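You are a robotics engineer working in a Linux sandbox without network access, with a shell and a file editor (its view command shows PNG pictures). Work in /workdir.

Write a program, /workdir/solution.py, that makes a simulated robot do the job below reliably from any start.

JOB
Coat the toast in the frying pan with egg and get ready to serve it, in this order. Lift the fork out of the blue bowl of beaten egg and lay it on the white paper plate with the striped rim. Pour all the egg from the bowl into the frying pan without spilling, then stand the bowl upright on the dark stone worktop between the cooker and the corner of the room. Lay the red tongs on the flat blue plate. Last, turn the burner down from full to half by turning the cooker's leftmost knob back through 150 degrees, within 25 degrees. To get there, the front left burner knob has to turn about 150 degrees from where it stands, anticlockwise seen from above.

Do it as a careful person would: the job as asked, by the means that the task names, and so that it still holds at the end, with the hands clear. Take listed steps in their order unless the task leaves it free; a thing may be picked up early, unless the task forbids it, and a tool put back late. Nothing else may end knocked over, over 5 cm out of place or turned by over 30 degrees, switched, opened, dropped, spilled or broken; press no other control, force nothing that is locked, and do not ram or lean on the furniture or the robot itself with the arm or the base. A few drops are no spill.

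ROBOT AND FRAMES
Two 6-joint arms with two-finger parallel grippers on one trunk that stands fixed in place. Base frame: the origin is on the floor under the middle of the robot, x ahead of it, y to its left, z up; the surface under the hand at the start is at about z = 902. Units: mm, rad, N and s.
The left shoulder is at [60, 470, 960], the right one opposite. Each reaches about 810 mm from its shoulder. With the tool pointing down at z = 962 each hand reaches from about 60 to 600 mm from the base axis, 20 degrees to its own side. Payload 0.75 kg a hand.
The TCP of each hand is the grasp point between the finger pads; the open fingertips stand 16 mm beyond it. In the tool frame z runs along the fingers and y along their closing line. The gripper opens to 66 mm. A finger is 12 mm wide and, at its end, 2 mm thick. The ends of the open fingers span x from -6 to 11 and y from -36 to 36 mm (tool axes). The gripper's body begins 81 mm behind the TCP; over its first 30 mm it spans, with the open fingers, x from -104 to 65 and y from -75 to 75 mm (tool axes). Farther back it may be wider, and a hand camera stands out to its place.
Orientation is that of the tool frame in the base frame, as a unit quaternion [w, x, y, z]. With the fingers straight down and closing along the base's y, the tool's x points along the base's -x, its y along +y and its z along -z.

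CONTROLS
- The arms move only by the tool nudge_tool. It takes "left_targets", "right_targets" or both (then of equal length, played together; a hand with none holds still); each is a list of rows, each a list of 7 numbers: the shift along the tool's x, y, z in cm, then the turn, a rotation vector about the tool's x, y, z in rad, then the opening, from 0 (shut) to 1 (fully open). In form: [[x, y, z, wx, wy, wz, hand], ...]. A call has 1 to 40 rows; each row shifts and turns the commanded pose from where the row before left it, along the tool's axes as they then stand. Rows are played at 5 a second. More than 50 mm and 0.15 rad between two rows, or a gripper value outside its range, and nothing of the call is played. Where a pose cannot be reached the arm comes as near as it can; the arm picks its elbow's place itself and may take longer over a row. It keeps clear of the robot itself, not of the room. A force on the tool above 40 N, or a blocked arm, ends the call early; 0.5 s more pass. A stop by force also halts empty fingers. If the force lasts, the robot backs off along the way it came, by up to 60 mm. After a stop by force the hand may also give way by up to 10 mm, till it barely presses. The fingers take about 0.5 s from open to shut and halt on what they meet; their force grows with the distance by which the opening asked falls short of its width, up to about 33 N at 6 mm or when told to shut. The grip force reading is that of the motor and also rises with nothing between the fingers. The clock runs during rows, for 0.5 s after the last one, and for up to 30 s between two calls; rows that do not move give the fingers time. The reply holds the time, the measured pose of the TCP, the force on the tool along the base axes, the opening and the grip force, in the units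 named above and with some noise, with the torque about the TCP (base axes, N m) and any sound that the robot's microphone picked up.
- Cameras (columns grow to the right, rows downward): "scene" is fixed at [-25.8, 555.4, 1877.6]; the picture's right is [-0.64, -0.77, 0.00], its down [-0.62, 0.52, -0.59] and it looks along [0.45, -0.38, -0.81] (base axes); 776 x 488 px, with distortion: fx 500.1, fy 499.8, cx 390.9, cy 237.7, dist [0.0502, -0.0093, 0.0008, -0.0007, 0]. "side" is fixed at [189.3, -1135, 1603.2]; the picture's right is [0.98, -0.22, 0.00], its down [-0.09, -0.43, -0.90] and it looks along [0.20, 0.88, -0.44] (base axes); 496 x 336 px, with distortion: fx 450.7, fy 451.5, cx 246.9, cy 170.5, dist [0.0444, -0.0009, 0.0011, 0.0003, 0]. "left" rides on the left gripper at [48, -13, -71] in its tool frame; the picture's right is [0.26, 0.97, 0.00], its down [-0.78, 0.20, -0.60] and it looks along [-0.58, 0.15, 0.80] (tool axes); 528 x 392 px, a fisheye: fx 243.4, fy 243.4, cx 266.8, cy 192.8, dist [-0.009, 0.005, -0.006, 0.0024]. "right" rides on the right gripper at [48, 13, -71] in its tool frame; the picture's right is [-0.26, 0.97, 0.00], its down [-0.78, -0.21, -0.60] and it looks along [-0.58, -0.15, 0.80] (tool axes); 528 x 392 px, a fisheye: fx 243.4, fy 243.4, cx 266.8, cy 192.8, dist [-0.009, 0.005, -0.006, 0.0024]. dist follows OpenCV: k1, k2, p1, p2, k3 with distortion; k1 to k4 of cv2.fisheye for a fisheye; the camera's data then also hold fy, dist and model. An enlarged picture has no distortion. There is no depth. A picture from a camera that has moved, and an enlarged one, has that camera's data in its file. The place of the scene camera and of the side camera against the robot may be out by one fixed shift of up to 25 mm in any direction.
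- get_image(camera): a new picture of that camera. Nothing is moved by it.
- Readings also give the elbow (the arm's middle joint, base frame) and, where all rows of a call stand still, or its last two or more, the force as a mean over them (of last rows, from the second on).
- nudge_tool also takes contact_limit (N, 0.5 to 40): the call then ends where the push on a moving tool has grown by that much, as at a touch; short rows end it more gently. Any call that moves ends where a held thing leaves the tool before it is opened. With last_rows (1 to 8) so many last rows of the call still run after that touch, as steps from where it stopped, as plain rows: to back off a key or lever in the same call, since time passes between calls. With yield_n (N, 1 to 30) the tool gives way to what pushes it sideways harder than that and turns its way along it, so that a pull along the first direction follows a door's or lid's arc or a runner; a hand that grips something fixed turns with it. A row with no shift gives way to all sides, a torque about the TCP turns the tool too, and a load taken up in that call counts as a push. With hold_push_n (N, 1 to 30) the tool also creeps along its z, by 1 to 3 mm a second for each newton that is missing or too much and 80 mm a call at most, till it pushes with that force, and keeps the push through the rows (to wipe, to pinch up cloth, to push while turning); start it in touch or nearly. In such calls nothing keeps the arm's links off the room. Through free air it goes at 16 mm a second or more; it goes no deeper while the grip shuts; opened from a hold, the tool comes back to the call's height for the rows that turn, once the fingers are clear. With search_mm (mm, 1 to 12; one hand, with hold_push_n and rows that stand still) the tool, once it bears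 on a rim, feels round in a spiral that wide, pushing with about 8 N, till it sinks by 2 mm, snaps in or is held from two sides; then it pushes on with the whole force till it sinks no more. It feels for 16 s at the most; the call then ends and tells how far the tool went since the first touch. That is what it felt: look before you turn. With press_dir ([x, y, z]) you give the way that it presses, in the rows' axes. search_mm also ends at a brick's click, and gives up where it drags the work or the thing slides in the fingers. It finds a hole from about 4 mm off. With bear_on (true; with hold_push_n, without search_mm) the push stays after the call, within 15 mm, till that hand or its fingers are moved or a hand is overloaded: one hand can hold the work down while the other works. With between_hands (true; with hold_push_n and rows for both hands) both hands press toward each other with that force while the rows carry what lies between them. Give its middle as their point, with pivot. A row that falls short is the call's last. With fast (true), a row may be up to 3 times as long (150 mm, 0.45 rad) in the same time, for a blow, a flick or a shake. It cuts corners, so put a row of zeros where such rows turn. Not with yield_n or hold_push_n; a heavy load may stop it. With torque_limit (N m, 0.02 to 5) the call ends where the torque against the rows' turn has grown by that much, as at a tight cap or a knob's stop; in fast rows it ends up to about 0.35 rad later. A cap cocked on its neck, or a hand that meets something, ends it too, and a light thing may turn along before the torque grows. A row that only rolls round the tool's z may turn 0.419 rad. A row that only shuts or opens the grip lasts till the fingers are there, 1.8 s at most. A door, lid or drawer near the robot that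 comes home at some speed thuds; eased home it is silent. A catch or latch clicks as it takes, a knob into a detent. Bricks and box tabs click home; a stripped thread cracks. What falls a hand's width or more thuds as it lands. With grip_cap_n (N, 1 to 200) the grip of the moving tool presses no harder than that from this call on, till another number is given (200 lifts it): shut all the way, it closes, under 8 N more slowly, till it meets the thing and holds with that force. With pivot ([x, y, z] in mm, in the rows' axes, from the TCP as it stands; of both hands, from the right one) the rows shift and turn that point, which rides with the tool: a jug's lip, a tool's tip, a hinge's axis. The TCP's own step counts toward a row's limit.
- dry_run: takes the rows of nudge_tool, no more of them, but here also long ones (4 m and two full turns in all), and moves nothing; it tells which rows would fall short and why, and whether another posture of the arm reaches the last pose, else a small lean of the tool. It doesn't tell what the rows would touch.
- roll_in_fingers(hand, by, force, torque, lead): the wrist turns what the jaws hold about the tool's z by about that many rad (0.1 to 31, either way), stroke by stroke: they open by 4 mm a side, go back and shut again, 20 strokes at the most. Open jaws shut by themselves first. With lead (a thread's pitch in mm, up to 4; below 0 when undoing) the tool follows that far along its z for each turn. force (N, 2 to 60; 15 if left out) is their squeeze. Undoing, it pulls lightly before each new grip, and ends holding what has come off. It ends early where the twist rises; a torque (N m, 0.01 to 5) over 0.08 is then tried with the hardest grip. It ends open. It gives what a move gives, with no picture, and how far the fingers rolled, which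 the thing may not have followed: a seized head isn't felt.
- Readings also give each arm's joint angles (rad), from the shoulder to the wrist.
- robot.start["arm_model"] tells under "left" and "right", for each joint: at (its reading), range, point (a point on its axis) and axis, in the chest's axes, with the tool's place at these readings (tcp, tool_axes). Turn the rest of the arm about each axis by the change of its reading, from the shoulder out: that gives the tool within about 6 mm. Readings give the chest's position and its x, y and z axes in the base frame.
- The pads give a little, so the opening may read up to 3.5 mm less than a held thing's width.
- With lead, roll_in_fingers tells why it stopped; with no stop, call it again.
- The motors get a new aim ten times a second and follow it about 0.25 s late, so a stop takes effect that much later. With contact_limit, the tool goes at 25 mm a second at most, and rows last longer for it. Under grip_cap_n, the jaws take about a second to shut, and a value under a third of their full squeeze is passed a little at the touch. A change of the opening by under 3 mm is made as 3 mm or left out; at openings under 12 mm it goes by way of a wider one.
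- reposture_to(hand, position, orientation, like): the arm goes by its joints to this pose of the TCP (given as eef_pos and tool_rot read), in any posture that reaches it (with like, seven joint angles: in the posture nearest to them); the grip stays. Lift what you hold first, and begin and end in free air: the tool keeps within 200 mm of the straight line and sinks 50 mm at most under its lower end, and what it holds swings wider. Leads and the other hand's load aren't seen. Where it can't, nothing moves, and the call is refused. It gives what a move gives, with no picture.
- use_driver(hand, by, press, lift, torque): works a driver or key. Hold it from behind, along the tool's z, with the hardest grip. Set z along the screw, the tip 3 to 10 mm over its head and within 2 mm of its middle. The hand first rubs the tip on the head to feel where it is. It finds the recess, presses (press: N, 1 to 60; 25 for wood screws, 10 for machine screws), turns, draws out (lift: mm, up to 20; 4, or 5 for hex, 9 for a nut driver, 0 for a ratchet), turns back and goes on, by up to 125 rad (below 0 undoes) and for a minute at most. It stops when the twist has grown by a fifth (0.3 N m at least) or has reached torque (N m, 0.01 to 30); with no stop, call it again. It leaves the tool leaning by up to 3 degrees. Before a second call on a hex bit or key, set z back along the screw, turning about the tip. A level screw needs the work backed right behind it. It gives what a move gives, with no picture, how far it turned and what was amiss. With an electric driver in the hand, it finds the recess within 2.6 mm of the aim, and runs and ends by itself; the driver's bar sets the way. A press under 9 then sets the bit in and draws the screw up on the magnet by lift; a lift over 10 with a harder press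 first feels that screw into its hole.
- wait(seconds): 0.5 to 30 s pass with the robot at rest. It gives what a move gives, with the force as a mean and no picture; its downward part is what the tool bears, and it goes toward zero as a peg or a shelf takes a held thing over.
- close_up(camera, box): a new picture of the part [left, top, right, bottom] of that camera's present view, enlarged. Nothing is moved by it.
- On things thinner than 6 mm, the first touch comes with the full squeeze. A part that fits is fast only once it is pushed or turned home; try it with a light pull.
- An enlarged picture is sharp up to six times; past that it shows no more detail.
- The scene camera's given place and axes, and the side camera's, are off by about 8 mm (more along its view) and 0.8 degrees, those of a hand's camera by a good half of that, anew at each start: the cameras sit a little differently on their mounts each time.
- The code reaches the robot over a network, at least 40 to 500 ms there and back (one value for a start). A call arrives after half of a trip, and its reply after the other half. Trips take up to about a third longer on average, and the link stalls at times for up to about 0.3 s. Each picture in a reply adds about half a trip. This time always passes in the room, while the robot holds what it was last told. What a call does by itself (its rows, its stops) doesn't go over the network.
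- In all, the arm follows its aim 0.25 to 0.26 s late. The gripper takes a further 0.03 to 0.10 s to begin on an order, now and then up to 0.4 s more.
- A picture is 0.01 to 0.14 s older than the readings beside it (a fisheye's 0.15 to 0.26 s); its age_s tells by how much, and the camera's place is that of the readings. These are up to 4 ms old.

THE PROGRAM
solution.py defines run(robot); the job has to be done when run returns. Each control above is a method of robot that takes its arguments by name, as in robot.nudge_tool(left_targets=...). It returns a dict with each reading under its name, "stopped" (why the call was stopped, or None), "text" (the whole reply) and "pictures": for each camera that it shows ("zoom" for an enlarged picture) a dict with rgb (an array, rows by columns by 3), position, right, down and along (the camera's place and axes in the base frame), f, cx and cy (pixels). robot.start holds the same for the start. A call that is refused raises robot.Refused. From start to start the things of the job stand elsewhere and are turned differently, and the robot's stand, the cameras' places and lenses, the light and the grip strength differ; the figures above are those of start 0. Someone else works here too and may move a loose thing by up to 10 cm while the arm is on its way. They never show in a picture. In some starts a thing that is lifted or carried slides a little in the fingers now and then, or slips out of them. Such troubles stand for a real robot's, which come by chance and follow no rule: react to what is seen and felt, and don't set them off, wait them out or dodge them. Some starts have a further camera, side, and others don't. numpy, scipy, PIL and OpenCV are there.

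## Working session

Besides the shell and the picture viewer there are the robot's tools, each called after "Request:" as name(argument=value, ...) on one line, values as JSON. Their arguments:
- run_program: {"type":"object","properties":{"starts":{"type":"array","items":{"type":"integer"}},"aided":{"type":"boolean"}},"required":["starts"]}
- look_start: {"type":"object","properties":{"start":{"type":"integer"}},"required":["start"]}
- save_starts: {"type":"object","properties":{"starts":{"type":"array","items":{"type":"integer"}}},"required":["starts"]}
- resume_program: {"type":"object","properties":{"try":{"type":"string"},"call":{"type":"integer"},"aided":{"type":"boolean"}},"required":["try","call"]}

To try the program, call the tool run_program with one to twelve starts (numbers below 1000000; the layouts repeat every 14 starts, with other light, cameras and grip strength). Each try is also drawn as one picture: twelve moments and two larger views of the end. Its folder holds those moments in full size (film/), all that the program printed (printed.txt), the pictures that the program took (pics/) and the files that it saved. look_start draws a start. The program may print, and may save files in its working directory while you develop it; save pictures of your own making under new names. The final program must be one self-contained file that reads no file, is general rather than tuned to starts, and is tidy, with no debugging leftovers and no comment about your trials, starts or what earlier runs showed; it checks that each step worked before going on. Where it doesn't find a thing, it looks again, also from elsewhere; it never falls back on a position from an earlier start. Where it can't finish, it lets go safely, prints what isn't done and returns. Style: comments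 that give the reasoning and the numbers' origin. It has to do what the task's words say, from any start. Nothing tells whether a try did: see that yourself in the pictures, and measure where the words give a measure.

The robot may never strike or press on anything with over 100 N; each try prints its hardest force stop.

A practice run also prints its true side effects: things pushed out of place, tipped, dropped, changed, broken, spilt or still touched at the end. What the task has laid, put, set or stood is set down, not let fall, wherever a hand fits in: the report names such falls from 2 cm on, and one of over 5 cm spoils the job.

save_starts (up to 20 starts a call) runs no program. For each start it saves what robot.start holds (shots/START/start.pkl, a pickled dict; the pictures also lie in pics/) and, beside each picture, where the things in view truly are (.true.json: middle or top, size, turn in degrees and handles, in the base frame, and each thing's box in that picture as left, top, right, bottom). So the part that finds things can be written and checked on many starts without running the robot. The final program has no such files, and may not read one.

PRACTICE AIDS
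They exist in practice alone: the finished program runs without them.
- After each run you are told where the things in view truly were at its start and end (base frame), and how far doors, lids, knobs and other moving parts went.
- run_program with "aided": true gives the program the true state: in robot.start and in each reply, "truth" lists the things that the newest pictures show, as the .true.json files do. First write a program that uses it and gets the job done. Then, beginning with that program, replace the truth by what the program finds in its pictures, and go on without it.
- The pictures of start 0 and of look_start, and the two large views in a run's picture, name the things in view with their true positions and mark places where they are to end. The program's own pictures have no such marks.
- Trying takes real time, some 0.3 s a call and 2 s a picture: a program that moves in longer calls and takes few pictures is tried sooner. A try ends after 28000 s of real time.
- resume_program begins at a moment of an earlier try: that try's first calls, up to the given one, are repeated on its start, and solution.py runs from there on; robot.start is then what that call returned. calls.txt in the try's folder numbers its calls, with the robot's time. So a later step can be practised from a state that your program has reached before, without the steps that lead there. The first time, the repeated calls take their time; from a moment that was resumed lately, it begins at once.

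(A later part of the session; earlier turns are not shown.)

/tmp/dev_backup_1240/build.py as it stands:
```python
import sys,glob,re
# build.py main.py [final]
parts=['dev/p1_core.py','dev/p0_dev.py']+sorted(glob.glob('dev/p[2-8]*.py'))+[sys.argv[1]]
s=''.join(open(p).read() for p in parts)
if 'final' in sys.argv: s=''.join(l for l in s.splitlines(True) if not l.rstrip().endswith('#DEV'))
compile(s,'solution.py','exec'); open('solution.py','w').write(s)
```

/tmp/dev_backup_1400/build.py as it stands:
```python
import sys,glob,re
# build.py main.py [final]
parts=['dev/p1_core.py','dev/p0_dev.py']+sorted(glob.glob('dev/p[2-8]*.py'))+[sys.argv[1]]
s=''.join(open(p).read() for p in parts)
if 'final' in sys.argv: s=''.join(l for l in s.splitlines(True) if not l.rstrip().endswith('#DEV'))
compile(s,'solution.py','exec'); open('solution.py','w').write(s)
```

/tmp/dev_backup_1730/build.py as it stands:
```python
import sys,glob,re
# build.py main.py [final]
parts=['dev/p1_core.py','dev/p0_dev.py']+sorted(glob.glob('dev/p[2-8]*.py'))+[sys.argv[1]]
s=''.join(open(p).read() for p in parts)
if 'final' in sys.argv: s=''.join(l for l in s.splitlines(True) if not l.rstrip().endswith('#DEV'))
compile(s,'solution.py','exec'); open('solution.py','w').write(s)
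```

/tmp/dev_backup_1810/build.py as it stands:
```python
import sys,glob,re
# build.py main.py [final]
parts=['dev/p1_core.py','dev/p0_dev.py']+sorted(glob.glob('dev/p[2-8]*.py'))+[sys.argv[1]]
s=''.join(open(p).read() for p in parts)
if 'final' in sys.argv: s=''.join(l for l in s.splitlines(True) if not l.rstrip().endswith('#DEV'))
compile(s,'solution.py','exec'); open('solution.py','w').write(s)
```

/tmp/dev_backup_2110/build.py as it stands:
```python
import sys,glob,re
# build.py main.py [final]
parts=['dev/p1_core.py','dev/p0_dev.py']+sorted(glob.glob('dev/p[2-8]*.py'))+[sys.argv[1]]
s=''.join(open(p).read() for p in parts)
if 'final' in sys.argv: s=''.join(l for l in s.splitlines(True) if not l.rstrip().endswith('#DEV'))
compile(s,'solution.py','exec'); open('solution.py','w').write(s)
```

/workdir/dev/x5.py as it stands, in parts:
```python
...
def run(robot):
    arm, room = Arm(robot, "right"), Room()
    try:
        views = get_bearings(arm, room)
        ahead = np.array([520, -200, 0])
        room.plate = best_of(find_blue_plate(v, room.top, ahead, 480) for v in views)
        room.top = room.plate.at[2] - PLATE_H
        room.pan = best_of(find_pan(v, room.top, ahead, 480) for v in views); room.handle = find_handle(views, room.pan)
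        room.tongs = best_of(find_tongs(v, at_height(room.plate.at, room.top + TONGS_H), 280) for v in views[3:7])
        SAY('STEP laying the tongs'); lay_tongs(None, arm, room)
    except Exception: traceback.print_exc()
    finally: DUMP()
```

Request:
run_program(starts=[1,2,3,4,8,10,11,13])

```text
start 1: the program ran to its end; ended at 45 s after 24 calls; force stops 0; side effects: none; picture: runs/031_start1/film.png
truly, at the start (base frame, mm): salad fork middle [514.0, 267.0, 930.0], turned -6.0 degrees; paper plate middle [555.0, 573.0, 923.0], turned 144.0 degrees; plastic bowl middle [515.0, 266.0, 943.0], turned -16.0 degrees; frying pan middle [466.0, 25.0, 955.0], turned 155.0 degrees; corner worktop top [650.0, 410.0, 914.0], turned -90.0 degrees; tongs middle [415.0, -285.0, 929.0], turned -90.0 degrees; side plate middle [570.0, -270.0, 924.0], turned -90.0 degrees; front left burner knob middle [300.0, 52.0, 901.0], turned to 300.0 degrees (shut 0.0, open 300.0); rear right burner knob middle [300.0, -443.0, 901.0], turned to 0.0 degrees (shut 0.0, open 300.0); front right burner knob middle [300.0, -532.0, 901.0], turned to 0.0 degrees (shut 0.0, open 300.0); oven dial middle [289.0, -335.0, 899.0], turned to 0.0 degrees (shut 0.0, open 280.0); rear left burner knob middle [300.0, -37.0, 901.0], turned to 0.0 degrees (shut 0.0, open 300.0)
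truly, at the end (base frame, mm): salad fork middle [514.0, 267.0, 930.0], turned -6.0 degrees; paper plate middle [555.0, 573.0, 923.0], turned 144.0 degrees; plastic bowl middle [515.0, 266.0, 943.0], turned -16.0 degrees; frying pan middle [466.0, 25.0, 955.0], turned 155.0 degrees; corner worktop top [650.0, 410.0, 914.0], turned -90.0 degrees; tongs middle [415.0, -285.0, 929.0], turned -90.0 degrees; side plate middle [570.0, -270.0, 924.0], turned -90.0 degrees; front left burner knob middle [300.0, 52.0, 901.0], turned to 300.0 degrees (shut 0.0, open 300.0); oven dial middle [289.0, -335.0, 899.0], turned to 0.0 degrees (shut 0.0, open 280.0); rear right burner knob middle [300.0, -443.0, 901.0], turned to 0.0 degrees (shut 0.0, open 300.0); front right burner knob middle [300.0, -532.0, 901.0], turned to 0.0 degrees (shut 0.0, open 300.0); rear left burner knob middle [300.0, -37.0, 901.0], turned to 0.0 degrees (shut 0.0, open 300.0); buttered toast middle [539.0, -8.0, 926.0]
truly, parts that move: front left burner knob turns from 0 (shut) to 300 (open) degrees: 300 at the start, 300 to 300 on the way, 300 at the end; rear right burner knob turns from 0 (shut) to 300 (open) degrees: 0 at the start, 0 to 0 on the way, 0 at the end; front right burner knob turns from 0 (shut) to 300 (open) degrees: 0 at the start, 0 to 0 on the way, 0 at the end; oven dial turns from 0 (shut) to 280 (open) degrees: 0 at the start, 0 to 0 on the way, 0 at the end; rear left burner knob turns from 0 (shut) to 300 (open) degrees: 0 at the start, 0 to 0 on the way, 0 at the end
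Traceback (most recent call last):
  File "solution.py", line 1853, in run
    SAY('STEP laying the tongs'); lay_tongs(None, arm, room)
                                  ~~~~~~~~~^^^^^^^^^^^^^^^^^
  File "solution.py", line 1772, in lay_tongs
    lay_on_plate(right, room, TONGS, room.tongs.at)
    ~~~~~~~~~~~~^^^^^^^^^^^^^^^^^^^^^^^^^^^^^^^^^^^
  File "solution.py", line 1588, in lay_on_plate
    if pick_up(arm, room, thing.kind or kind, thing):
       ~~~~~~~^^^^^^^^^^^^^^^^^^^^^^^^^^^^^^^^^^^^^^
  File "solution.py", line 1528, in pick_up
    grip = best_grip(arm, room, kind, thing, getattr(room, kind.plate))
  File "solution.py", line 1097, in best_grip
    cost += 10 * room.on_bowl_wall(finger_points(pose, kind.opening), 10).sum()
                 ~~~~~~~~~~~~~~~~~^^^^^^^^^^^^^^^^^^^^^^^^^^^^^^^^^^^^^^^
  File "solution.py", line 1049, in on_bowl_wall
    off = level_gap(points, self.bowl.at) - np.interp(z, [0, BOWL_H], [77, 91])
                            ^^^^^^^^^^^^
AttributeError: 'NoneType' object has no attribute 'at'

start 2: the program ran to its end; ended at 43 s after 24 calls; force stops 0; side effects: none; picture: runs/031_start2/film.png
truly, at the start (base frame, mm): salad fork middle [514.0, 267.0, 930.0], turned -6.0 degrees; paper plate middle [459.0, 484.0, 923.0], turned -175.0 degrees; plastic bowl middle [515.0, 266.0, 943.0], turned -16.0 degrees; frying pan middle [466.0, 25.0, 955.0], turned 155.0 degrees; corner worktop top [650.0, 410.0, 914.0], turned -90.0 degrees; tongs middle [415.0, -285.0, 929.0], turned -90.0 degrees; side plate middle [581.0, -330.0, 924.0], turned -9.0 degrees; front left burner knob middle [300.0, 52.0, 901.0], turned to 300.0 degrees (shut 0.0, open 300.0); rear right burner knob middle [300.0, -443.0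, 901.0], turned to 0.0 degrees (shut 0.0, open 300.0); front right burner knob middle [300.0, -532.0, 901.0], turned to 0.0 degrees (shut 0.0, open 300.0); oven dial middle [289.0, -335.0, 899.0], turned to 0.0 degrees (shut 0.0, open 280.0); rear left burner knob middle [300.0, -37.0, 901.0], turned to 0.0 degrees (shut 0.0, open 300.0); buttered toast middle [539.0, -8.0, 926.0]
truly, at the end (base frame, mm): salad fork middle [514.0, 267.0, 930.0], turned -6.0 degrees; paper plate middle [459.0, 484.0, 923.0], turned -175.0 degrees; plastic bowl middle [515.0, 266.0, 943.0], turned -16.0 degrees; frying pan middle [466.0, 25.0, 955.0], turned 155.0 degrees; corner worktop top [650.0, 410.0, 914.0], turned -90.0 degrees; tongs middle [415.0, -285.0, 929.0], turned -90.0 degrees; side plate middle [581.0, -330.0, 924.0], turned -9.0 degrees; front left burner knob middle [300.0, 52.0, 901.0], turned to 300.0 degrees (shut 0.0, open 300.0); oven dial middle [289.0, -335.0, 899.0], turned to 0.0 degrees (shut 0.0, open 280.0); rear right burner knob middle [300.0, -443.0, 901.0], turned to 0.0 degrees (shut 0.0, open 300.0); front right burner knob middle [300.0, -532.0, 901.0], turned to 0.0 degrees (shut 0.0, open 300.0); rear left burner knob middle [300.0, -37.0, 901.0], turned to 0.0 degrees (shut 0.0, open 300.0); buttered toast middle [539.0, -8.0, 926.0]
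truly, parts that move: front left burner knob turns from 0 (shut) to 300 (open) degrees: 300 at the start, 300 to 300 on the way, 300 at the end; rear right burner knob turns from 0 (shut) to 300 (open) degrees: 0 at the start, 0 to 0 on the way, 0 at the end; front right burner knob turns from 0 (shut) to 300 (open) degrees: 0 at the start, 0 to 0 on the way, 0 at the end; oven dial turns from 0 (shut) to 280 (open) degrees: 0 at the start, 0 to 0 on the way, 0 at the end; rear left burner knob turns from 0 (shut) to 300 (open) degrees: 0 at the start, 0 to 0 on the way, 0 at the end
Traceback (most recent call last):
  File "solution.py", line 1853, in run
    SAY('STEP laying the tongs'); lay_tongs(None, arm, room)
                                  ~~~~~~~~~^^^^^^^^^^^^^^^^^
  File "solution.py", line 1772, in lay_tongs
    lay_on_plate(right, room, TONGS, room.tongs.at)
    ~~~~~~~~~~~~^^^^^^^^^^^^^^^^^^^^^^^^^^^^^^^^^^^
  File "solution.py", line 1588, in lay_on_plate
    if pick_up(arm, room, thing.kind or kind, thing):
       ~~~~~~~^^^^^^^^^^^^^^^^^^^^^^^^^^^^^^^^^^^^^^
  File "solution.py", line 1528, in pick_up
    grip = best_grip(arm, room, kind, thing, getattr(room, kind.plate))
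  File "solution.py", line 1097, in best_grip
    cost += 10 * room.on_bowl_wall(finger_points(pose, kind.opening), 10).sum()
                 ~~~~~~~~~~~~~~~~~^^^^^^^^^^^^^^^^^^^^^^^^^^^^^^^^^^^^^^^
  File "solution.py", line 1049, in on_bowl_wall
    off = level_gap(points, self.bowl.at) - np.interp(z, [0, BOWL_H], [77, 91])
                            ^^^^^^^^^^^^
AttributeError: 'NoneType' object has no attribute 'at'

start 3: the program ran to its end; ended at 39 s after 24 calls; force stops 0; side effects: none; picture: runs/031_start3/film.png
truly, at the start (base frame, mm): salad fork middle [564.0, 267.0, 930.0], turned -6.0 degrees; paper plate middle [536.0, 539.0, 923.0], turned 93.0 degrees; plastic bowl middle [565.0, 266.0, 943.0], turned -16.0 degrees; frying pan middle [516.0, 25.0, 955.0], turned 155.0 degrees; corner worktop top [700.0, 410.0, 914.0], turned -90.0 degrees; tongs middle [465.0, -285.0, 929.0], turned -90.0 degrees; side plate middle [608.0, -330.0, 924.0], turned -93.0 degrees; front left burner knob middle [350.0, 52.0, 901.0], turned to 300.0 degrees (shut 0.0, open 300.0); rear right burner knob middle [350.0, -443.0, 901.0], turned to 0.0 degrees (shut 0.0, open 300.0); front right burner knob middle [350.0, -532.0, 901.0], turned to 0.0 degrees (shut 0.0, open 300.0); oven dial middle [339.0, -335.0, 899.0], turned to 0.0 degrees (shut 0.0, open 280.0); rear left burner knob middle [350.0, -37.0, 901.0], turned to 0.0 degrees (shut 0.0, open 300.0)
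truly, at the end (base frame, mm): salad fork middle [564.0, 267.0, 930.0], turned -6.0 degrees; paper plate middle [536.0, 539.0, 923.0], turned 93.0 degrees; plastic bowl middle [565.0, 266.0, 943.0], turned -16.0 degrees; frying pan middle [516.0, 25.0, 955.0], turned 155.0 degrees; corner worktop top [700.0, 410.0, 914.0], turned -90.0 degrees; tongs middle [465.0, -285.0, 929.0], turned -90.0 degrees; side plate middle [608.0, -330.0, 924.0], turned -93.0 degrees; front left burner knob middle [350.0, 52.0, 901.0], turned to 300.0 degrees (shut 0.0, open 300.0); oven dial middle [339.0, -335.0, 899.0], turned to 0.0 degrees (shut 0.0, open 280.0); rear right burner knob middle [350.0, -443.0, 901.0], turned to 0.0 degrees (shut 0.0, open 300.0); front right burner knob middle [350.0, -532.0, 901.0], turned to 0.0 degrees (shut 0.0, open 300.0); rear left burner knob middle [350.0, -37.0, 901.0], turned to 0.0 degrees (shut 0.0, open 300.0); buttered toast middle [589.0, -8.0, 926.0]
truly, parts that move: front left burner knob turns from 0 (shut) to 300 (open) degrees: 300 at the start, 300 to 300 on the way, 300 at the end; rear right burner knob turns from 0 (shut) to 300 (open) degrees: 0 at the start, 0 to 0 on the way, 0 at the end; front right burner knob turns from 0 (shut) to 300 (open) degrees: 0 at the start, 0 to 0 on the way, 0 at the end; oven dial turns from 0 (shut) to 280 (open) degrees: 0 at the start, 0 to 0 on the way, 0 at the end; rear left burner knob turns from 0 (shut) to 300 (open) degrees: 0 at the start, 0 to 0 on the way, 0 at the end
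Traceback (most recent call last):
  File "solution.py", line 1853, in run
    SAY('STEP laying the tongs'); lay_tongs(None, arm, room)
                                  ~~~~~~~~~^^^^^^^^^^^^^^^^^
  File "solution.py", line 1772, in lay_tongs
    lay_on_plate(right, room, TONGS, room.tongs.at)
    ~~~~~~~~~~~~^^^^^^^^^^^^^^^^^^^^^^^^^^^^^^^^^^^
  File "solution.py", line 1588, in lay_on_plate
    if pick_up(arm, room, thing.kind or kind, thing):
       ~~~~~~~^^^^^^^^^^^^^^^^^^^^^^^^^^^^^^^^^^^^^^
  File "solution.py", line 1528, in pick_up
    grip = best_grip(arm, room, kind, thing, getattr(room, kind.plate))
  File "solution.py", line 1097, in best_grip
    cost += 10 * room.on_bowl_wall(finger_points(pose, kind.opening), 10).sum()
                 ~~~~~~~~~~~~~~~~~^^^^^^^^^^^^^^^^^^^^^^^^^^^^^^^^^^^^^^^
  File "solution.py", line 1049, in on_bowl_wall
    off = level_gap(points, self.bowl.at) - np.interp(z, [0, BOWL_H], [77, 91])
                            ^^^^^^^^^^^^
AttributeError: 'NoneType' object has no attribute 'at'

start 4: the program ran to its end; ended at 41 s after 24 calls; force stops 0; side effects: none; picture: runs/031_start4/film.png
truly, at the start (base frame, mm): salad fork middle [564.0, 267.0, 930.0], turned -6.0 degrees; paper plate middle [584.0, 514.0, 923.0], turned 0.0 degrees; plastic bowl middle [565.0, 266.0, 943.0], turned -16.0 degrees; frying pan middle [516.0, 25.0, 955.0], turned 155.0 degrees; corner worktop top [700.0, 410.0, 914.0], turned -90.0 degrees; tongs middle [465.0, -285.0, 929.0], turned -90.0 degrees; side plate middle [618.0, -324.0, 924.0], turned -95.0 degrees; front left burner knob middle [350.0, 52.0, 901.0], turned to 300.0 degrees (shut 0.0, open 300.0); rear right burner knob middle [350.0, -443.0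, 901.0], turned to 0.0 degrees (shut 0.0, open 300.0); front right burner knob middle [350.0, -532.0, 901.0], turned to 0.0 degrees (shut 0.0, open 300.0); oven dial middle [339.0, -335.0, 899.0], turned to 0.0 degrees (shut 0.0, open 280.0); rear left burner knob middle [350.0, -37.0, 901.0], turned to 0.0 degrees (shut 0.0, open 300.0)
truly, at the end (base frame, mm): salad fork middle [564.0, 267.0, 930.0], turned -6.0 degrees; paper plate middle [584.0, 514.0, 923.0], turned 0.0 degrees; plastic bowl middle [565.0, 266.0, 943.0], turned -16.0 degrees; frying pan middle [516.0, 25.0, 955.0], turned 155.0 degrees; corner worktop top [700.0, 410.0, 914.0], turned -90.0 degrees; tongs middle [465.0, -285.0, 929.0], turned -90.0 degrees; side plate middle [618.0, -324.0, 924.0], turned -95.0 degrees; front left burner knob middle [350.0, 52.0, 901.0], turned to 300.0 degrees (shut 0.0, open 300.0); oven dial middle [339.0, -335.0, 899.0], turned to 0.0 degrees (shut 0.0, open 280.0); rear right burner knob middle [350.0, -443.0, 901.0], turned to 0.0 degrees (shut 0.0, open 300.0); front right burner knob middle [350.0, -532.0, 901.0], turned to 0.0 degrees (shut 0.0, open 300.0); rear left burner knob middle [350.0, -37.0, 901.0], turned to 0.0 degrees (shut 0.0, open 300.0); buttered toast middle [589.0, -8.0, 926.0]
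truly, parts that move: front left burner knob turns from 0 (shut) to 300 (open) degrees: 300 at the start, 300 to 300 on the way, 300 at the end; rear right burner knob turns from 0 (shut) to 300 (open) degrees: 0 at the start, 0 to 0 on the way, 0 at the end; front right burner knob turns from 0 (shut) to 300 (open) degrees: 0 at the start, 0 to 0 on the way, 0 at the end; oven dial turns from 0 (shut) to 280 (open) degrees: 0 at the start, 0 to 0 on the way, 0 at the end; rear left burner knob turns from 0 (shut) to 300 (open) degrees: 0 at the start, 0 to 0 on the way, 0 at the end
Traceback (most recent call last):
  File "solution.py", line 1853, in run
    SAY('STEP laying the tongs'); lay_tongs(None, arm, room)
                                  ~~~~~~~~~^^^^^^^^^^^^^^^^^
  File "solution.py", line 1772, in lay_tongs
    lay_on_plate(right, room, TONGS, room.tongs.at)
    ~~~~~~~~~~~~^^^^^^^^^^^^^^^^^^^^^^^^^^^^^^^^^^^
  File "solution.py", line 1588, in lay_on_plate
    if pick_up(arm, room, thing.kind or kind, thing):
       ~~~~~~~^^^^^^^^^^^^^^^^^^^^^^^^^^^^^^^^^^^^^^
  File "solution.py", line 1528, in pick_up
    grip = best_grip(arm, room, kind, thing, getattr(room, kind.plate))
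  File "solution.py", line 1097, in best_grip
    cost += 10 * room.on_bowl_wall(finger_points(pose, kind.opening), 10).sum()
                 ~~~~~~~~~~~~~~~~~^^^^^^^^^^^^^^^^^^^^^^^^^^^^^^^^^^^^^^^
  File "solution.py", line 1049, in on_bowl_wall
    off = level_gap(points, self.bowl.at) - np.interp(z, [0, BOWL_H], [77, 91])
                            ^^^^^^^^^^^^
AttributeError: 'NoneType' object has no attribute 'at'

start 8: the program ran to its end; ended at 39 s after 24 calls; force stops 0; side effects: none; picture: runs/031_start8/film.png
truly, at the start (base frame, mm): salad fork middle [564.0, 317.0, 930.0], turned -6.0 degrees; paper plate middle [612.0, 586.0, 923.0], turned -14.0 degrees; plastic bowl middle [565.0, 316.0, 943.0], turned -16.0 degrees; frying pan middle [516.0, 75.0, 955.0], turned 155.0 degrees; corner worktop top [700.0, 460.0, 914.0], turned -90.0 degrees; tongs middle [465.0, -235.0, 929.0], turned -90.0 degrees; side plate middle [620.0, -220.0, 924.0], turned -90.0 degrees; front left burner knob middle [350.0, 102.0, 901.0], turned to 300.0 degrees (shut 0.0, open 300.0); front right burner knob middle [350.0, -482.0, 901.0], turned to 0.0 degrees (shut 0.0, open 300.0); rear right burner knob middle [350.0, -393.0, 901.0], turned to 0.0 degrees (shut 0.0, open 300.0); oven dial middle [339.0, -285.0, 899.0], turned to 0.0 degrees (shut 0.0, open 280.0); rear left burner knob middle [350.0, 13.0, 901.0], turned to 0.0 degrees (shut 0.0, open 300.0)
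truly, at the end (base frame, mm): salad fork middle [564.0, 317.0, 930.0], turned -6.0 degrees; paper plate middle [612.0, 586.0, 923.0], turned -14.0 degrees; plastic bowl middle [565.0, 316.0, 943.0], turned -16.0 degrees; frying pan middle [516.0, 75.0, 955.0], turned 155.0 degrees; corner worktop top [700.0, 460.0, 914.0], turned -90.0 degrees; tongs middle [465.0, -235.0, 929.0], turned -90.0 degrees; side plate middle [620.0, -220.0, 924.0], turned -90.0 degrees; front left burner knob middle [350.0, 102.0, 901.0], turned to 300.0 degrees (shut 0.0, open 300.0); oven dial middle [339.0, -285.0, 899.0], turned to 0.0 degrees (shut 0.0, open 280.0); rear right burner knob middle [350.0, -393.0, 901.0], turned to 0.0 degrees (shut 0.0, open 300.0); front right burner knob middle [350.0, -482.0, 901.0], turned to 0.0 degrees (shut 0.0, open 300.0); rear left burner knob middle [350.0, 13.0, 901.0], turned to 0.0 degrees (shut 0.0, open 300.0); buttered toast middle [589.0, 42.0, 926.0]
truly, parts that move: front left burner knob turns from 0 (shut) to 300 (open) degrees: 300 at the start, 300 to 300 on the way, 300 at the end; front right burner knob turns from 0 (shut) to 300 (open) degrees: 0 at the start, 0 to 0 on the way, 0 at the end; rear right burner knob turns from 0 (shut) to 300 (open) degrees: 0 at the start, 0 to 0 on the way, 0 at the end; oven dial turns from 0 (shut) to 280 (open) degrees: 0 at the start, 0 to 0 on the way, 0 at the end; rear left burner knob turns from 0 (shut) to 300 (open) degrees: 0 at the start, 0 to 0 on the way, 0 at the end
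Traceback (most recent call last):
  File "solution.py", line 1853, in run
    SAY('STEP laying the tongs'); lay_tongs(None, arm, room)
                                  ~~~~~~~~~^^^^^^^^^^^^^^^^^
  File "solution.py", line 1772, in lay_tongs
    lay_on_plate(right, room, TONGS, room.tongs.at)
    ~~~~~~~~~~~~^^^^^^^^^^^^^^^^^^^^^^^^^^^^^^^^^^^
  File "solution.py", line 1588, in lay_on_plate
    if pick_up(arm, room, thing.kind or kind, thing):
       ~~~~~~~^^^^^^^^^^^^^^^^^^^^^^^^^^^^^^^^^^^^^^
  File "solution.py", line 1528, in pick_up
    grip = best_grip(arm, room, kind, thing, getattr(room, kind.plate))
  File "solution.py", line 1097, in best_grip
    cost += 10 * room.on_bowl_wall(finger_points(pose, kind.opening), 10).sum()
                 ~~~~~~~~~~~~~~~~~^^^^^^^^^^^^^^^^^^^^^^^^^^^^^^^^^^^^^^^
  File "solution.py", line 1049, in on_bowl_wall
    off = level_gap(points, self.bowl.at) - np.interp(z, [0, BOWL_H], [77, 91])
                            ^^^^^^^^^^^^
AttributeError: 'NoneType' object has no attribute 'at'

start 10: the program ran to its end; ended at 50 s after 24 calls; force stops 0; side effects: none; picture: runs/031_start10/film.png
truly, at the start (base frame, mm): salad fork middle [514.0, 267.0, 930.0], turned -6.0 degrees; paper plate middle [480.0, 516.0, 923.0], turned 158.0 degrees; plastic bowl middle [515.0, 266.0, 943.0], turned -16.0 degrees; frying pan middle [466.0, 25.0, 955.0], turned 155.0 degrees; corner worktop top [650.0, 410.0, 914.0], turned -90.0 degrees; tongs middle [415.0, -285.0, 929.0], turned -90.0 degrees; side plate middle [554.0, -302.0, 924.0], turned 93.0 degrees; front left burner knob middle [300.0, 52.0, 901.0], turned to 300.0 degrees (shut 0.0, open 300.0); rear right burner knob middle [300.0, -443.0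, 901.0], turned to 0.0 degrees (shut 0.0, open 300.0); front right burner knob middle [300.0, -532.0, 901.0], turned to 0.0 degrees (shut 0.0, open 300.0); oven dial middle [289.0, -335.0, 899.0], turned to 0.0 degrees (shut 0.0, open 280.0); rear left burner knob middle [300.0, -37.0, 901.0], turned to 0.0 degrees (shut 0.0, open 300.0); buttered toast middle [539.0, -8.0, 926.0]
truly, at the end (base frame, mm): salad fork middle [514.0, 267.0, 930.0], turned -6.0 degrees; paper plate middle [480.0, 516.0, 923.0], turned 158.0 degrees; plastic bowl middle [515.0, 266.0, 943.0], turned -16.0 degrees; frying pan middle [466.0, 25.0, 955.0], turned 155.0 degrees; corner worktop top [650.0, 410.0, 914.0], turned -90.0 degrees; tongs middle [415.0, -285.0, 929.0], turned -90.0 degrees; side plate middle [554.0, -302.0, 924.0], turned 93.0 degrees; front left burner knob middle [300.0, 52.0, 901.0], turned to 300.0 degrees (shut 0.0, open 300.0); oven dial middle [289.0, -335.0, 899.0], turned to 0.0 degrees (shut 0.0, open 280.0); rear right burner knob middle [300.0, -443.0, 901.0], turned to 0.0 degrees (shut 0.0, open 300.0); front right burner knob middle [300.0, -532.0, 901.0], turned to 0.0 degrees (shut 0.0, open 300.0); rear left burner knob middle [300.0, -37.0, 901.0], turned to 0.0 degrees (shut 0.0, open 300.0); buttered toast middle [539.0, -8.0, 926.0]
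truly, parts that move: front left burner knob turns from 0 (shut) to 300 (open) degrees: 300 at the start, 300 to 300 on the way, 300 at the end; rear right burner knob turns from 0 (shut) to 300 (open) degrees: 0 at the start, 0 to 0 on the way, 0 at the end; front right burner knob turns from 0 (shut) to 300 (open) degrees: 0 at the start, 0 to 0 on the way, 0 at the end; oven dial turns from 0 (shut) to 280 (open) degrees: 0 at the start, 0 to 0 on the way, 0 at the end; rear left burner knob turns from 0 (shut) to 300 (open) degrees: 0 at the start, 0 to 0 on the way, 0 at the end
Traceback (most recent call last):
  File "solution.py", line 1853, in run
    SAY('STEP laying the tongs'); lay_tongs(None, arm, room)
                                  ~~~~~~~~~^^^^^^^^^^^^^^^^^
  File "solution.py", line 1772, in lay_tongs
    lay_on_plate(right, room, TONGS, room.tongs.at)
    ~~~~~~~~~~~~^^^^^^^^^^^^^^^^^^^^^^^^^^^^^^^^^^^
  File "solution.py", line 1588, in lay_on_plate
    if pick_up(arm, room, thing.kind or kind, thing):
       ~~~~~~~^^^^^^^^^^^^^^^^^^^^^^^^^^^^^^^^^^^^^^
  File "solution.py", line 1528, in pick_up
    grip = best_grip(arm, room, kind, thing, getattr(room, kind.plate))
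  File "solution.py", line 1097, in best_grip
    cost += 10 * room.on_bowl_wall(finger_points(pose, kind.opening), 10).sum()
                 ~~~~~~~~~~~~~~~~~^^^^^^^^^^^^^^^^^^^^^^^^^^^^^^^^^^^^^^^
  File "solution.py", line 1049, in on_bowl_wall
    off = level_gap(points, self.bowl.at) - np.interp(z, [0, BOWL_H], [77, 91])
                            ^^^^^^^^^^^^
AttributeError: 'NoneType' object has no attribute 'at'

start 11: the program ran to its end; ended at 40 s after 24 calls; force stops 0; side effects: none; picture: runs/031_start11/film.png
truly, at the start (base frame, mm): salad fork middle [514.0, 317.0, 930.0], turned -6.0 degrees; paper plate middle [586.0, 622.0, 923.0], turned 5.0 degrees; plastic bowl middle [515.0, 316.0, 943.0], turned -16.0 degrees; frying pan middle [466.0, 75.0, 955.0], turned 155.0 degrees; corner worktop top [650.0, 460.0, 914.0], turned -90.0 degrees; tongs middle [415.0, -235.0, 929.0], turned -90.0 degrees; side plate middle [583.0, -255.0, 924.0], turned 176.0 degrees; front left burner knob middle [300.0, 102.0, 901.0], turned to 300.0 degrees (shut 0.0, open 300.0); front right burner knob middle [300.0, -482.0, 901.0], turned to 0.0 degrees (shut 0.0, open 300.0); rear right burner knob middle [300.0, -393.0, 901.0], turned to 0.0 degrees (shut 0.0, open 300.0); oven dial middle [289.0, -285.0, 899.0], turned to 0.0 degrees (shut 0.0, open 280.0); rear left burner knob middle [300.0, 13.0, 901.0], turned to 0.0 degrees (shut 0.0, open 300.0); dinner plate middle [565.0, -720.0, 926.0], turned -90.0 degrees; buttered toast middle [539.0, 42.0, 926.0]
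truly, at the end (base frame, mm): salad fork middle [514.0, 317.0, 930.0], turned -6.0 degrees; paper plate middle [586.0, 622.0, 923.0], turned 5.0 degrees; plastic bowl middle [515.0, 316.0, 943.0], turned -16.0 degrees; frying pan middle [466.0, 75.0, 955.0], turned 155.0 degrees; corner worktop top [650.0, 460.0, 914.0], turned -90.0 degrees; tongs middle [415.0, -235.0, 929.0], turned -90.0 degrees; side plate middle [583.0, -255.0, 924.0], turned 176.0 degrees; front left burner knob middle [300.0, 102.0, 901.0], turned to 300.0 degrees (shut 0.0, open 300.0); oven dial middle [289.0, -285.0, 899.0], turned to 0.0 degrees (shut 0.0, open 280.0); rear right burner knob middle [300.0, -393.0, 901.0], turned to 0.0 degrees (shut 0.0, open 300.0); front right burner knob middle [300.0, -482.0, 901.0], turned to 0.0 degrees (shut 0.0, open 300.0); rear left burner knob middle [300.0, 13.0, 901.0], turned to 0.0 degrees (shut 0.0, open 300.0); buttered toast middle [539.0, 42.0, 926.0]
truly, parts that move: front left burner knob turns from 0 (shut) to 300 (open) degrees: 300 at the start, 300 to 300 on the way, 300 at the end; front right burner knob turns from 0 (shut) to 300 (open) degrees: 0 at the start, 0 to 0 on the way, 0 at the end; rear right burner knob turns from 0 (shut) to 300 (open) degrees: 0 at the start, 0 to 0 on the way, 0 at the end; oven dial turns from 0 (shut) to 280 (open) degrees: 0 at the start, 0 to 0 on the way, 0 at the end; rear left burner knob turns from 0 (shut) to 300 (open) degrees: 0 at the start, 0 to 0 on the way, 0 at the end
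Traceback (most recent call last):
  File "solution.py", line 1853, in run
    SAY('STEP laying the tongs'); lay_tongs(None, arm, room)
                                  ~~~~~~~~~^^^^^^^^^^^^^^^^^
  File "solution.py", line 1772, in lay_tongs
    lay_on_plate(right, room, TONGS, room.tongs.at)
    ~~~~~~~~~~~~^^^^^^^^^^^^^^^^^^^^^^^^^^^^^^^^^^^
  File "solution.py", line 1588, in lay_on_plate
    if pick_up(arm, room, thing.kind or kind, thing):
       ~~~~~~~^^^^^^^^^^^^^^^^^^^^^^^^^^^^^^^^^^^^^^
  File "solution.py", line 1528, in pick_up
    grip = best_grip(arm, room, kind, thing, getattr(room, kind.plate))
  File "solution.py", line 1097, in best_grip
    cost += 10 * room.on_bowl_wall(finger_points(pose, kind.opening), 10).sum()
                 ~~~~~~~~~~~~~~~~~^^^^^^^^^^^^^^^^^^^^^^^^^^^^^^^^^^^^^^^
  File "solution.py", line 1049, in on_bowl_wall
    off = level_gap(points, self.bowl.at) - np.interp(z, [0, BOWL_H], [77, 91])
                            ^^^^^^^^^^^^
AttributeError: 'NoneType' object has no attribute 'at'

start 13: the program ran to its end; ended at 48 s after 24 calls; force stops 0; side effects: none; picture: runs/031_start13/film.png
truly, at the start (base frame, mm): salad fork middle [564.0, 267.0, 930.0], turned -6.0 degrees; paper plate middle [614.0, 600.0, 923.0], turned -176.0 degrees; plastic bowl middle [565.0, 266.0, 943.0], turned -16.0 degrees; frying pan middle [516.0, 25.0, 955.0], turned 155.0 degrees; corner worktop top [700.0, 410.0, 914.0], turned -90.0 degrees; tongs middle [465.0, -285.0, 929.0], turned -90.0 degrees; side plate middle [642.0, -341.0, 924.0], turned 88.0 degrees; front left burner knob middle [350.0, 52.0, 901.0], turned to 300.0 degrees (shut 0.0, open 300.0); rear right burner knob middle [350.0, -443.0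, 901.0], turned to 0.0 degrees (shut 0.0, open 300.0); front right burner knob middle [350.0, -532.0, 901.0], turned to 0.0 degrees (shut 0.0, open 300.0); oven dial middle [339.0, -335.0, 899.0], turned to 0.0 degrees (shut 0.0, open 280.0); rear left burner knob middle [350.0, -37.0, 901.0], turned to 0.0 degrees (shut 0.0, open 300.0)
truly, at the end (base frame, mm): salad fork middle [564.0, 267.0, 930.0], turned -6.0 degrees; paper plate middle [614.0, 600.0, 923.0], turned -176.0 degrees; plastic bowl middle [565.0, 266.0, 943.0], turned -16.0 degrees; frying pan middle [516.0, 25.0, 955.0], turned 155.0 degrees; corner worktop top [700.0, 410.0, 914.0], turned -90.0 degrees; tongs middle [465.0, -285.0, 929.0], turned -90.0 degrees; side plate middle [642.0, -341.0, 924.0], turned 88.0 degrees; front left burner knob middle [350.0, 52.0, 901.0], turned to 300.0 degrees (shut 0.0, open 300.0); oven dial middle [339.0, -335.0, 899.0], turned to 0.0 degrees (shut 0.0, open 280.0); rear right burner knob middle [350.0, -443.0, 901.0], turned to 0.0 degrees (shut 0.0, open 300.0); front right burner knob middle [350.0, -532.0, 901.0], turned to 0.0 degrees (shut 0.0, open 300.0); rear left burner knob middle [350.0, -37.0, 901.0], turned to 0.0 degrees (shut 0.0, open 300.0); buttered toast middle [589.0, -8.0, 926.0]
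truly, parts that move: front left burner knob turns from 0 (shut) to 300 (open) degrees: 300 at the start, 300 to 300 on the way, 300 at the end; rear right burner knob turns from 0 (shut) to 300 (open) degrees: 0 at the start, 0 to 0 on the way, 0 at the end; front right burner knob turns from 0 (shut) to 300 (open) degrees: 0 at the start, 0 to 0 on the way, 0 at the end; oven dial turns from 0 (shut) to 280 (open) degrees: 0 at the start, 0 to 0 on the way, 0 at the end; rear left burner knob turns from 0 (shut) to 300 (open) degrees: 0 at the start, 0 to 0 on the way, 0 at the end
Traceback (most recent call last):
  File "solution.py", line 1853, in run
    SAY('STEP laying the tongs'); lay_tongs(None, arm, room)
                                  ~~~~~~~~~^^^^^^^^^^^^^^^^^
  File "solution.py", line 1772, in lay_tongs
    lay_on_plate(right, room, TONGS, room.tongs.at)
    ~~~~~~~~~~~~^^^^^^^^^^^^^^^^^^^^^^^^^^^^^^^^^^^
  File "solution.py", line 1588, in lay_on_plate
    if pick_up(arm, room, thing.kind or kind, thing):
       ~~~~~~~^^^^^^^^^^^^^^^^^^^^^^^^^^^^^^^^^^^^^^
  File "solution.py", line 1528, in pick_up
    grip = best_grip(arm, room, kind, thing, getattr(room, kind.plate))
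  File "solution.py", line 1097, in best_grip
    cost += 10 * room.on_bowl_wall(finger_points(pose, kind.opening), 10).sum()
                 ~~~~~~~~~~~~~~~~~^^^^^^^^^^^^^^^^^^^^^^^^^^^^^^^^^^^^^^^
  File "solution.py", line 1049, in on_bowl_wall
    off = level_gap(points, self.bowl.at) - np.interp(z, [0, BOWL_H], [77, 91])
                            ^^^^^^^^^^^^
AttributeError: 'NoneType' object has no attribute 'at'
```

```bash
cd /workdir && sed -i "s/        SAY('STEP laying the tongs'); lay_tongs/        bowl_near(room, room.pan.at + [0, 290, 0]); SAY('STEP laying the tongs'); lay_tongs/; s/except Exception: traceback.print_exc()/except Exception as e: print(repr(e))/" dev/x5.py && python3 dev/build.py dev/x5.py; tail -5 dev/x5.py
```

```text
        room.pan = best_of(find_pan(v, room.top, ahead, 480) for v in views); room.handle = find_handle(views, room.pan)
        room.tongs = best_of(find_tongs(v, at_height(room.plate.at, room.top + TONGS_H), 280) for v in views[3:7])
        bowl_near(room, room.pan.at + [0, 290, 0]); SAY('STEP laying the tongs'); lay_tongs(None, arm, room)
    except Exception as e: print(repr(e))
    finally: DUMP()
```

Request:
run_program(starts=[1,3,8,13])

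```text
start 1: the program ran to its end; ended at 102 s after 54 calls; force stops 0; side effects: none; picture: runs/032_start1/film.png
truly, at the start (base frame, mm): salad fork middle [514.0, 267.0, 930.0], turned -6.0 degrees; paper plate middle [555.0, 573.0, 923.0], turned 144.0 degrees; plastic bowl middle [515.0, 266.0, 943.0], turned -16.0 degrees; frying pan middle [466.0, 25.0, 955.0], turned 155.0 degrees; corner worktop top [650.0, 410.0, 914.0], turned -90.0 degrees; tongs middle [415.0, -285.0, 929.0], turned -90.0 degrees; side plate middle [570.0, -270.0, 924.0], turned -90.0 degrees; front left burner knob middle [300.0, 52.0, 901.0], turned to 300.0 degrees (shut 0.0, open 300.0); rear right burner knob middle [300.0, -443.0, 901.0], turned to 0.0 degrees (shut 0.0, open 300.0); front right burner knob middle [300.0, -532.0, 901.0], turned to 0.0 degrees (shut 0.0, open 300.0); oven dial middle [289.0, -335.0, 899.0], turned to 0.0 degrees (shut 0.0, open 280.0); rear left burner knob middle [300.0, -37.0, 901.0], turned to 0.0 degrees (shut 0.0, open 300.0)
truly, at the end (base frame, mm): salad fork middle [514.0, 267.0, 930.0], turned -6.0 degrees; paper plate middle [555.0, 573.0, 923.0], turned 144.0 degrees; plastic bowl middle [515.0, 266.0, 943.0], turned -16.0 degrees; frying pan middle [466.0, 25.0, 955.0], turned 155.0 degrees; corner worktop top [650.0, 410.0, 914.0], turned -90.0 degrees; tongs middle [581.0, -281.0, 946.0], turned -135.0 degrees; side plate middle [570.0, -270.0, 924.0], turned -90.0 degrees; front left burner knob middle [300.0, 52.0, 901.0], turned to 300.0 degrees (shut 0.0, open 300.0); oven dial middle [289.0, -335.0, 899.0], turned to 0.0 degrees (shut 0.0, open 280.0); rear right burner knob middle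 [300.0, -443.0, 901.0], turned to 0.0 degrees (shut 0.0, open 300.0); front right burner knob middle [300.0, -532.0, 901.0], turned to 0.0 degrees (shut 0.0, open 300.0); rear left burner knob middle [300.0, -37.0, 901.0], turned to 0.0 degrees (shut 0.0, open 300.0)
truly, parts that move: front left burner knob turns from 0 (shut) to 300 (open) degrees: 300 at the start, 300 to 300 on the way, 300 at the end; rear right burner knob turns from 0 (shut) to 300 (open) degrees: 0 at the start, 0 to 0 on the way, 0 at the end; front right burner knob turns from 0 (shut) to 300 (open) degrees: 0 at the start, 0 to 0 on the way, 0 at the end; oven dial turns from 0 (shut) to 280 (open) degrees: 0 at the start, 0 to 0 on the way, 0 at the end; rear left burner knob turns from 0 (shut) to 300 (open) degrees: 0 at the start, 0 to 0 on the way, 0 at the end; oven door turns from 0 (shut) to 88 (open) degrees: -0 at the start, -0 to -0 on the way, -0 at the end
drop 1 12 [ 423.6 -283.5 1020.4]
The load has slipped out of the right hand at 64 s.

start 3: the program ran to its end; ended at 166 s after 103 calls; force stops 0; side effects: tongs was dropped, not set down; tongs was let fall 6 cm into its place; picture: runs/032_start3/film.png
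truly, at the start (base frame, mm): salad fork middle [564.0, 267.0, 930.0], turned -6.0 degrees; paper plate middle [536.0, 539.0, 923.0], turned 93.0 degrees; plastic bowl middle [565.0, 266.0, 943.0], turned -16.0 degrees; frying pan middle [516.0, 25.0, 955.0], turned 155.0 degrees; corner worktop top [700.0, 410.0, 914.0], turned -90.0 degrees; tongs middle [465.0, -285.0, 929.0], turned -90.0 degrees; side plate middle [608.0, -330.0, 924.0], turned -93.0 degrees; front left burner knob middle [350.0, 52.0, 901.0], turned to 300.0 degrees (shut 0.0, open 300.0); rear right burner knob middle [350.0, -443.0, 901.0], turned to 0.0 degrees (shut 0.0, open 300.0); front right burner knob middle [350.0, -532.0, 901.0], turned to 0.0 degrees (shut 0.0, open 300.0); oven dial middle [339.0, -335.0, 899.0], turned to 0.0 degrees (shut 0.0, open 280.0); rear left burner knob middle [350.0, -37.0, 901.0], turned to 0.0 degrees (shut 0.0, open 300.0)
truly, at the end (base frame, mm): salad fork middle [564.0, 267.0, 930.0], turned -6.0 degrees; paper plate middle [536.0, 539.0, 923.0], turned 93.0 degrees; plastic bowl middle [565.0, 266.0, 943.0], turned -16.0 degrees; frying pan middle [516.0, 25.0, 955.0], turned 155.0 degrees; corner worktop top [700.0, 410.0, 914.0], turned -90.0 degrees; tongs middle [332.0, -270.0, 897.0], turned -102.0 degrees; side plate middle [608.0, -330.0, 924.0], turned -93.0 degrees; front left burner knob middle [350.0, 52.0, 901.0], turned to 300.0 degrees (shut 0.0, open 300.0); oven dial middle [339.0, -335.0, 899.0], turned to 0.2 degrees (shut 0.0, open 280.0); rear right burner knob middle [350.0, -443.0, 901.0], turned to 0.0 degrees (shut 0.0, open 300.0); front right burner knob middle [350.0, -532.0, 901.0], turned to 0.0 degrees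 (shut 0.0, open 300.0); rear left burner knob middle [350.0, -37.0, 901.0], turned to 0.0 degrees (shut 0.0, open 300.0); buttered toast middle [589.0, -8.0, 926.0]
truly, parts that move: front left burner knob turns from 0 (shut) to 300 (open) degrees: 300 at the start, 300 to 300 on the way, 300 at the end; rear right burner knob turns from 0 (shut) to 300 (open) degrees: 0 at the start, 0 to 0 on the way, 0 at the end; front right burner knob turns from 0 (shut) to 300 (open) degrees: 0 at the start, 0 to 0 on the way, 0 at the end; oven dial turns from 0 (shut) to 280 (open) degrees: 0 at the start, 0 to 0.4 on the way, 0.2 at the end; rear left burner knob turns from 0 (shut) to 300 (open) degrees: 0 at the start, 0 to 0 on the way, 0 at the end; oven door turns from 0 (shut) to 88 (open) degrees: -0 at the start, -0 to -0 on the way, -0 at the end
drop 2 11 [ 517.7 -298.1 1009.7]
The load has slipped out of the right hand at 55 s.
Failed("the tongs won't stay on the plate")

start 8: the program ran to its end; ended at 98 s after 56 calls; force stops 0; side effects: none; picture: runs/032_start8/film.png
truly, at the start (base frame, mm): salad fork middle [564.0, 317.0, 930.0], turned -6.0 degrees; paper plate middle [612.0, 586.0, 923.0], turned -14.0 degrees; plastic bowl middle [565.0, 316.0, 943.0], turned -16.0 degrees; frying pan middle [516.0, 75.0, 955.0], turned 155.0 degrees; corner worktop top [700.0, 460.0, 914.0], turned -90.0 degrees; tongs middle [465.0, -235.0, 929.0], turned -90.0 degrees; side plate middle [620.0, -220.0, 924.0], turned -90.0 degrees; front left burner knob middle [350.0, 102.0, 901.0], turned to 300.0 degrees (shut 0.0, open 300.0); front right burner knob middle [350.0, -482.0, 901.0], turned to 0.0 degrees (shut 0.0,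 open 300.0); rear right burner knob middle [350.0, -393.0, 901.0], turned to 0.0 degrees (shut 0.0, open 300.0); oven dial middle [339.0, -285.0, 899.0], turned to 0.0 degrees (shut 0.0, open 280.0); rear left burner knob middle [350.0, 13.0, 901.0], turned to 0.0 degrees (shut 0.0, open 300.0)
truly, at the end (base frame, mm): salad fork middle [564.0, 317.0, 930.0], turned -6.0 degrees; paper plate middle [612.0, 586.0, 923.0], turned -14.0 degrees; plastic bowl middle [565.0, 316.0, 943.0], turned -16.0 degrees; frying pan middle [516.0, 75.0, 955.0], turned 155.0 degrees; corner worktop top [700.0, 460.0, 914.0], turned -90.0 degrees; tongs middle [625.0, -234.0, 946.0], turned -149.0 degrees; side plate middle [619.0, -222.0, 924.0], turned -93.0 degrees; front left burner knob middle [350.0, 102.0, 901.0], turned to 300.0 degrees (shut 0.0, open 300.0); rear right burner knob middle [350.0, -393.0, 901.0], turned to 0.0 degrees (shut 0.0, open 300.0); oven dial middle [339.0, -285.0, 899.0], turned to 0.0 degrees (shut 0.0, open 280.0); front right burner knob middle [350.0, -482.0, 901.0], turned to 0.0 degrees (shut 0.0, open 300.0); rear left burner knob middle [350.0, 13.0, 901.0], turned to 0.0 degrees (shut 0.0, open 300.0)
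truly, parts that move: front left burner knob turns from 0 (shut) to 300 (open) degrees: 300 at the start, 300 to 300 on the way, 300 at the end; front right burner knob turns from 0 (shut) to 300 (open) degrees: 0 at the start, 0 to 0 on the way, 0 at the end; rear right burner knob turns from 0 (shut) to 300 (open) degrees: 0 at the start, 0 to 0 on the way, 0 at the end; oven dial turns from 0 (shut) to 280 (open) degrees: 0 at the start, 0 to 0 on the way, 0 at the end; rear left burner knob turns from 0 (shut) to 300 (open) degrees: 0 at the start, 0 to 0 on the way, 0 at the end; oven door turns from 0 (shut) to 88 (open) degrees: -0 at the start, -0 to -0 on the way, -0 at the end
drop 7 12 [ 619.8 -219.7 1015.9]
The load has slipped out of the right hand at 59 s.

start 13: the program ran to its end; ended at 112 s after 57 calls; force stops 0; side effects: none; picture: runs/032_start13/film.png
truly, at the start (base frame, mm): salad fork middle [564.0, 267.0, 930.0], turned -6.0 degrees; paper plate middle [614.0, 600.0, 923.0], turned -176.0 degrees; plastic bowl middle [565.0, 266.0, 943.0], turned -16.0 degrees; frying pan middle [516.0, 25.0, 955.0], turned 155.0 degrees; corner worktop top [700.0, 410.0, 914.0], turned -90.0 degrees; tongs middle [465.0, -285.0, 929.0], turned -90.0 degrees; side plate middle [642.0, -341.0, 924.0], turned 88.0 degrees; front left burner knob middle [350.0, 52.0, 901.0], turned to 300.0 degrees (shut 0.0, open 300.0); rear right burner knob middle [350.0, -443.0, 901.0], turned to 0.0 degrees (shut 0.0, open 300.0); front right burner knob middle [350.0, -532.0, 901.0], turned to 0.0 degrees (shut 0.0, open 300.0); oven dial middle [339.0, -335.0, 899.0], turned to 0.0 degrees (shut 0.0, open 280.0); rear left burner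 knob middle [350.0, -37.0, 901.0], turned to 0.0 degrees (shut 0.0, open 300.0)
truly, at the end (base frame, mm): salad fork middle [564.0, 267.0, 930.0], turned -6.0 degrees; paper plate middle [614.0, 600.0, 923.0], turned -176.0 degrees; plastic bowl middle [565.0, 266.0, 943.0], turned -16.0 degrees; frying pan middle [516.0, 25.0, 955.0], turned 155.0 degrees; corner worktop top [700.0, 410.0, 914.0], turned -90.0 degrees; tongs middle [650.0, -355.0, 946.0], turned -151.0 degrees; side plate middle [642.0, -341.0, 924.0], turned 88.0 degrees; front left burner knob middle [350.0, 52.0, 901.0], turned to 300.0 degrees (shut 0.0, open 300.0); oven dial middle [339.0, -335.0, 899.0], turned to 0.0 degrees (shut 0.0, open 280.0); rear right burner knob middle [350.0, -443.0, 901.0], turned to 0.0 degrees (shut 0.0, open 300.0); front right burner knob middle [350.0, -532.0, 901.0], turned to 0.0 degrees (shut 0.0, open 300.0); rear left burner knob middle [350.0, -37.0, 901.0], turned to 0.0 degrees (shut 0.0, open 300.0)
truly, parts that move: front left burner knob turns from 0 (shut) to 300 (open) degrees: 300 at the start, 300 to 300 on the way, 300 at the end; rear right burner knob turns from 0 (shut) to 300 (open) degrees: 0 at the start, 0 to 0 on the way, 0 at the end; front right burner knob turns from 0 (shut) to 300 (open) degrees: 0 at the start, 0 to 0 on the way, 0 at the end; oven dial turns from 0 (shut) to 280 (open) degrees: 0 at the start, 0 to 0 on the way, 0 at the end; rear left burner knob turns from 0 (shut) to 300 (open) degrees: 0 at the start, 0 to 0 on the way, 0 at the end; oven door turns from 0 (shut) to 88 (open) degrees: -0 at the start, -0 to -0 on the way, -0 at the end
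drop 8 13 [ 639.  -340.8 1012. ]
The load has slipped out of the right hand at 68 s.
```

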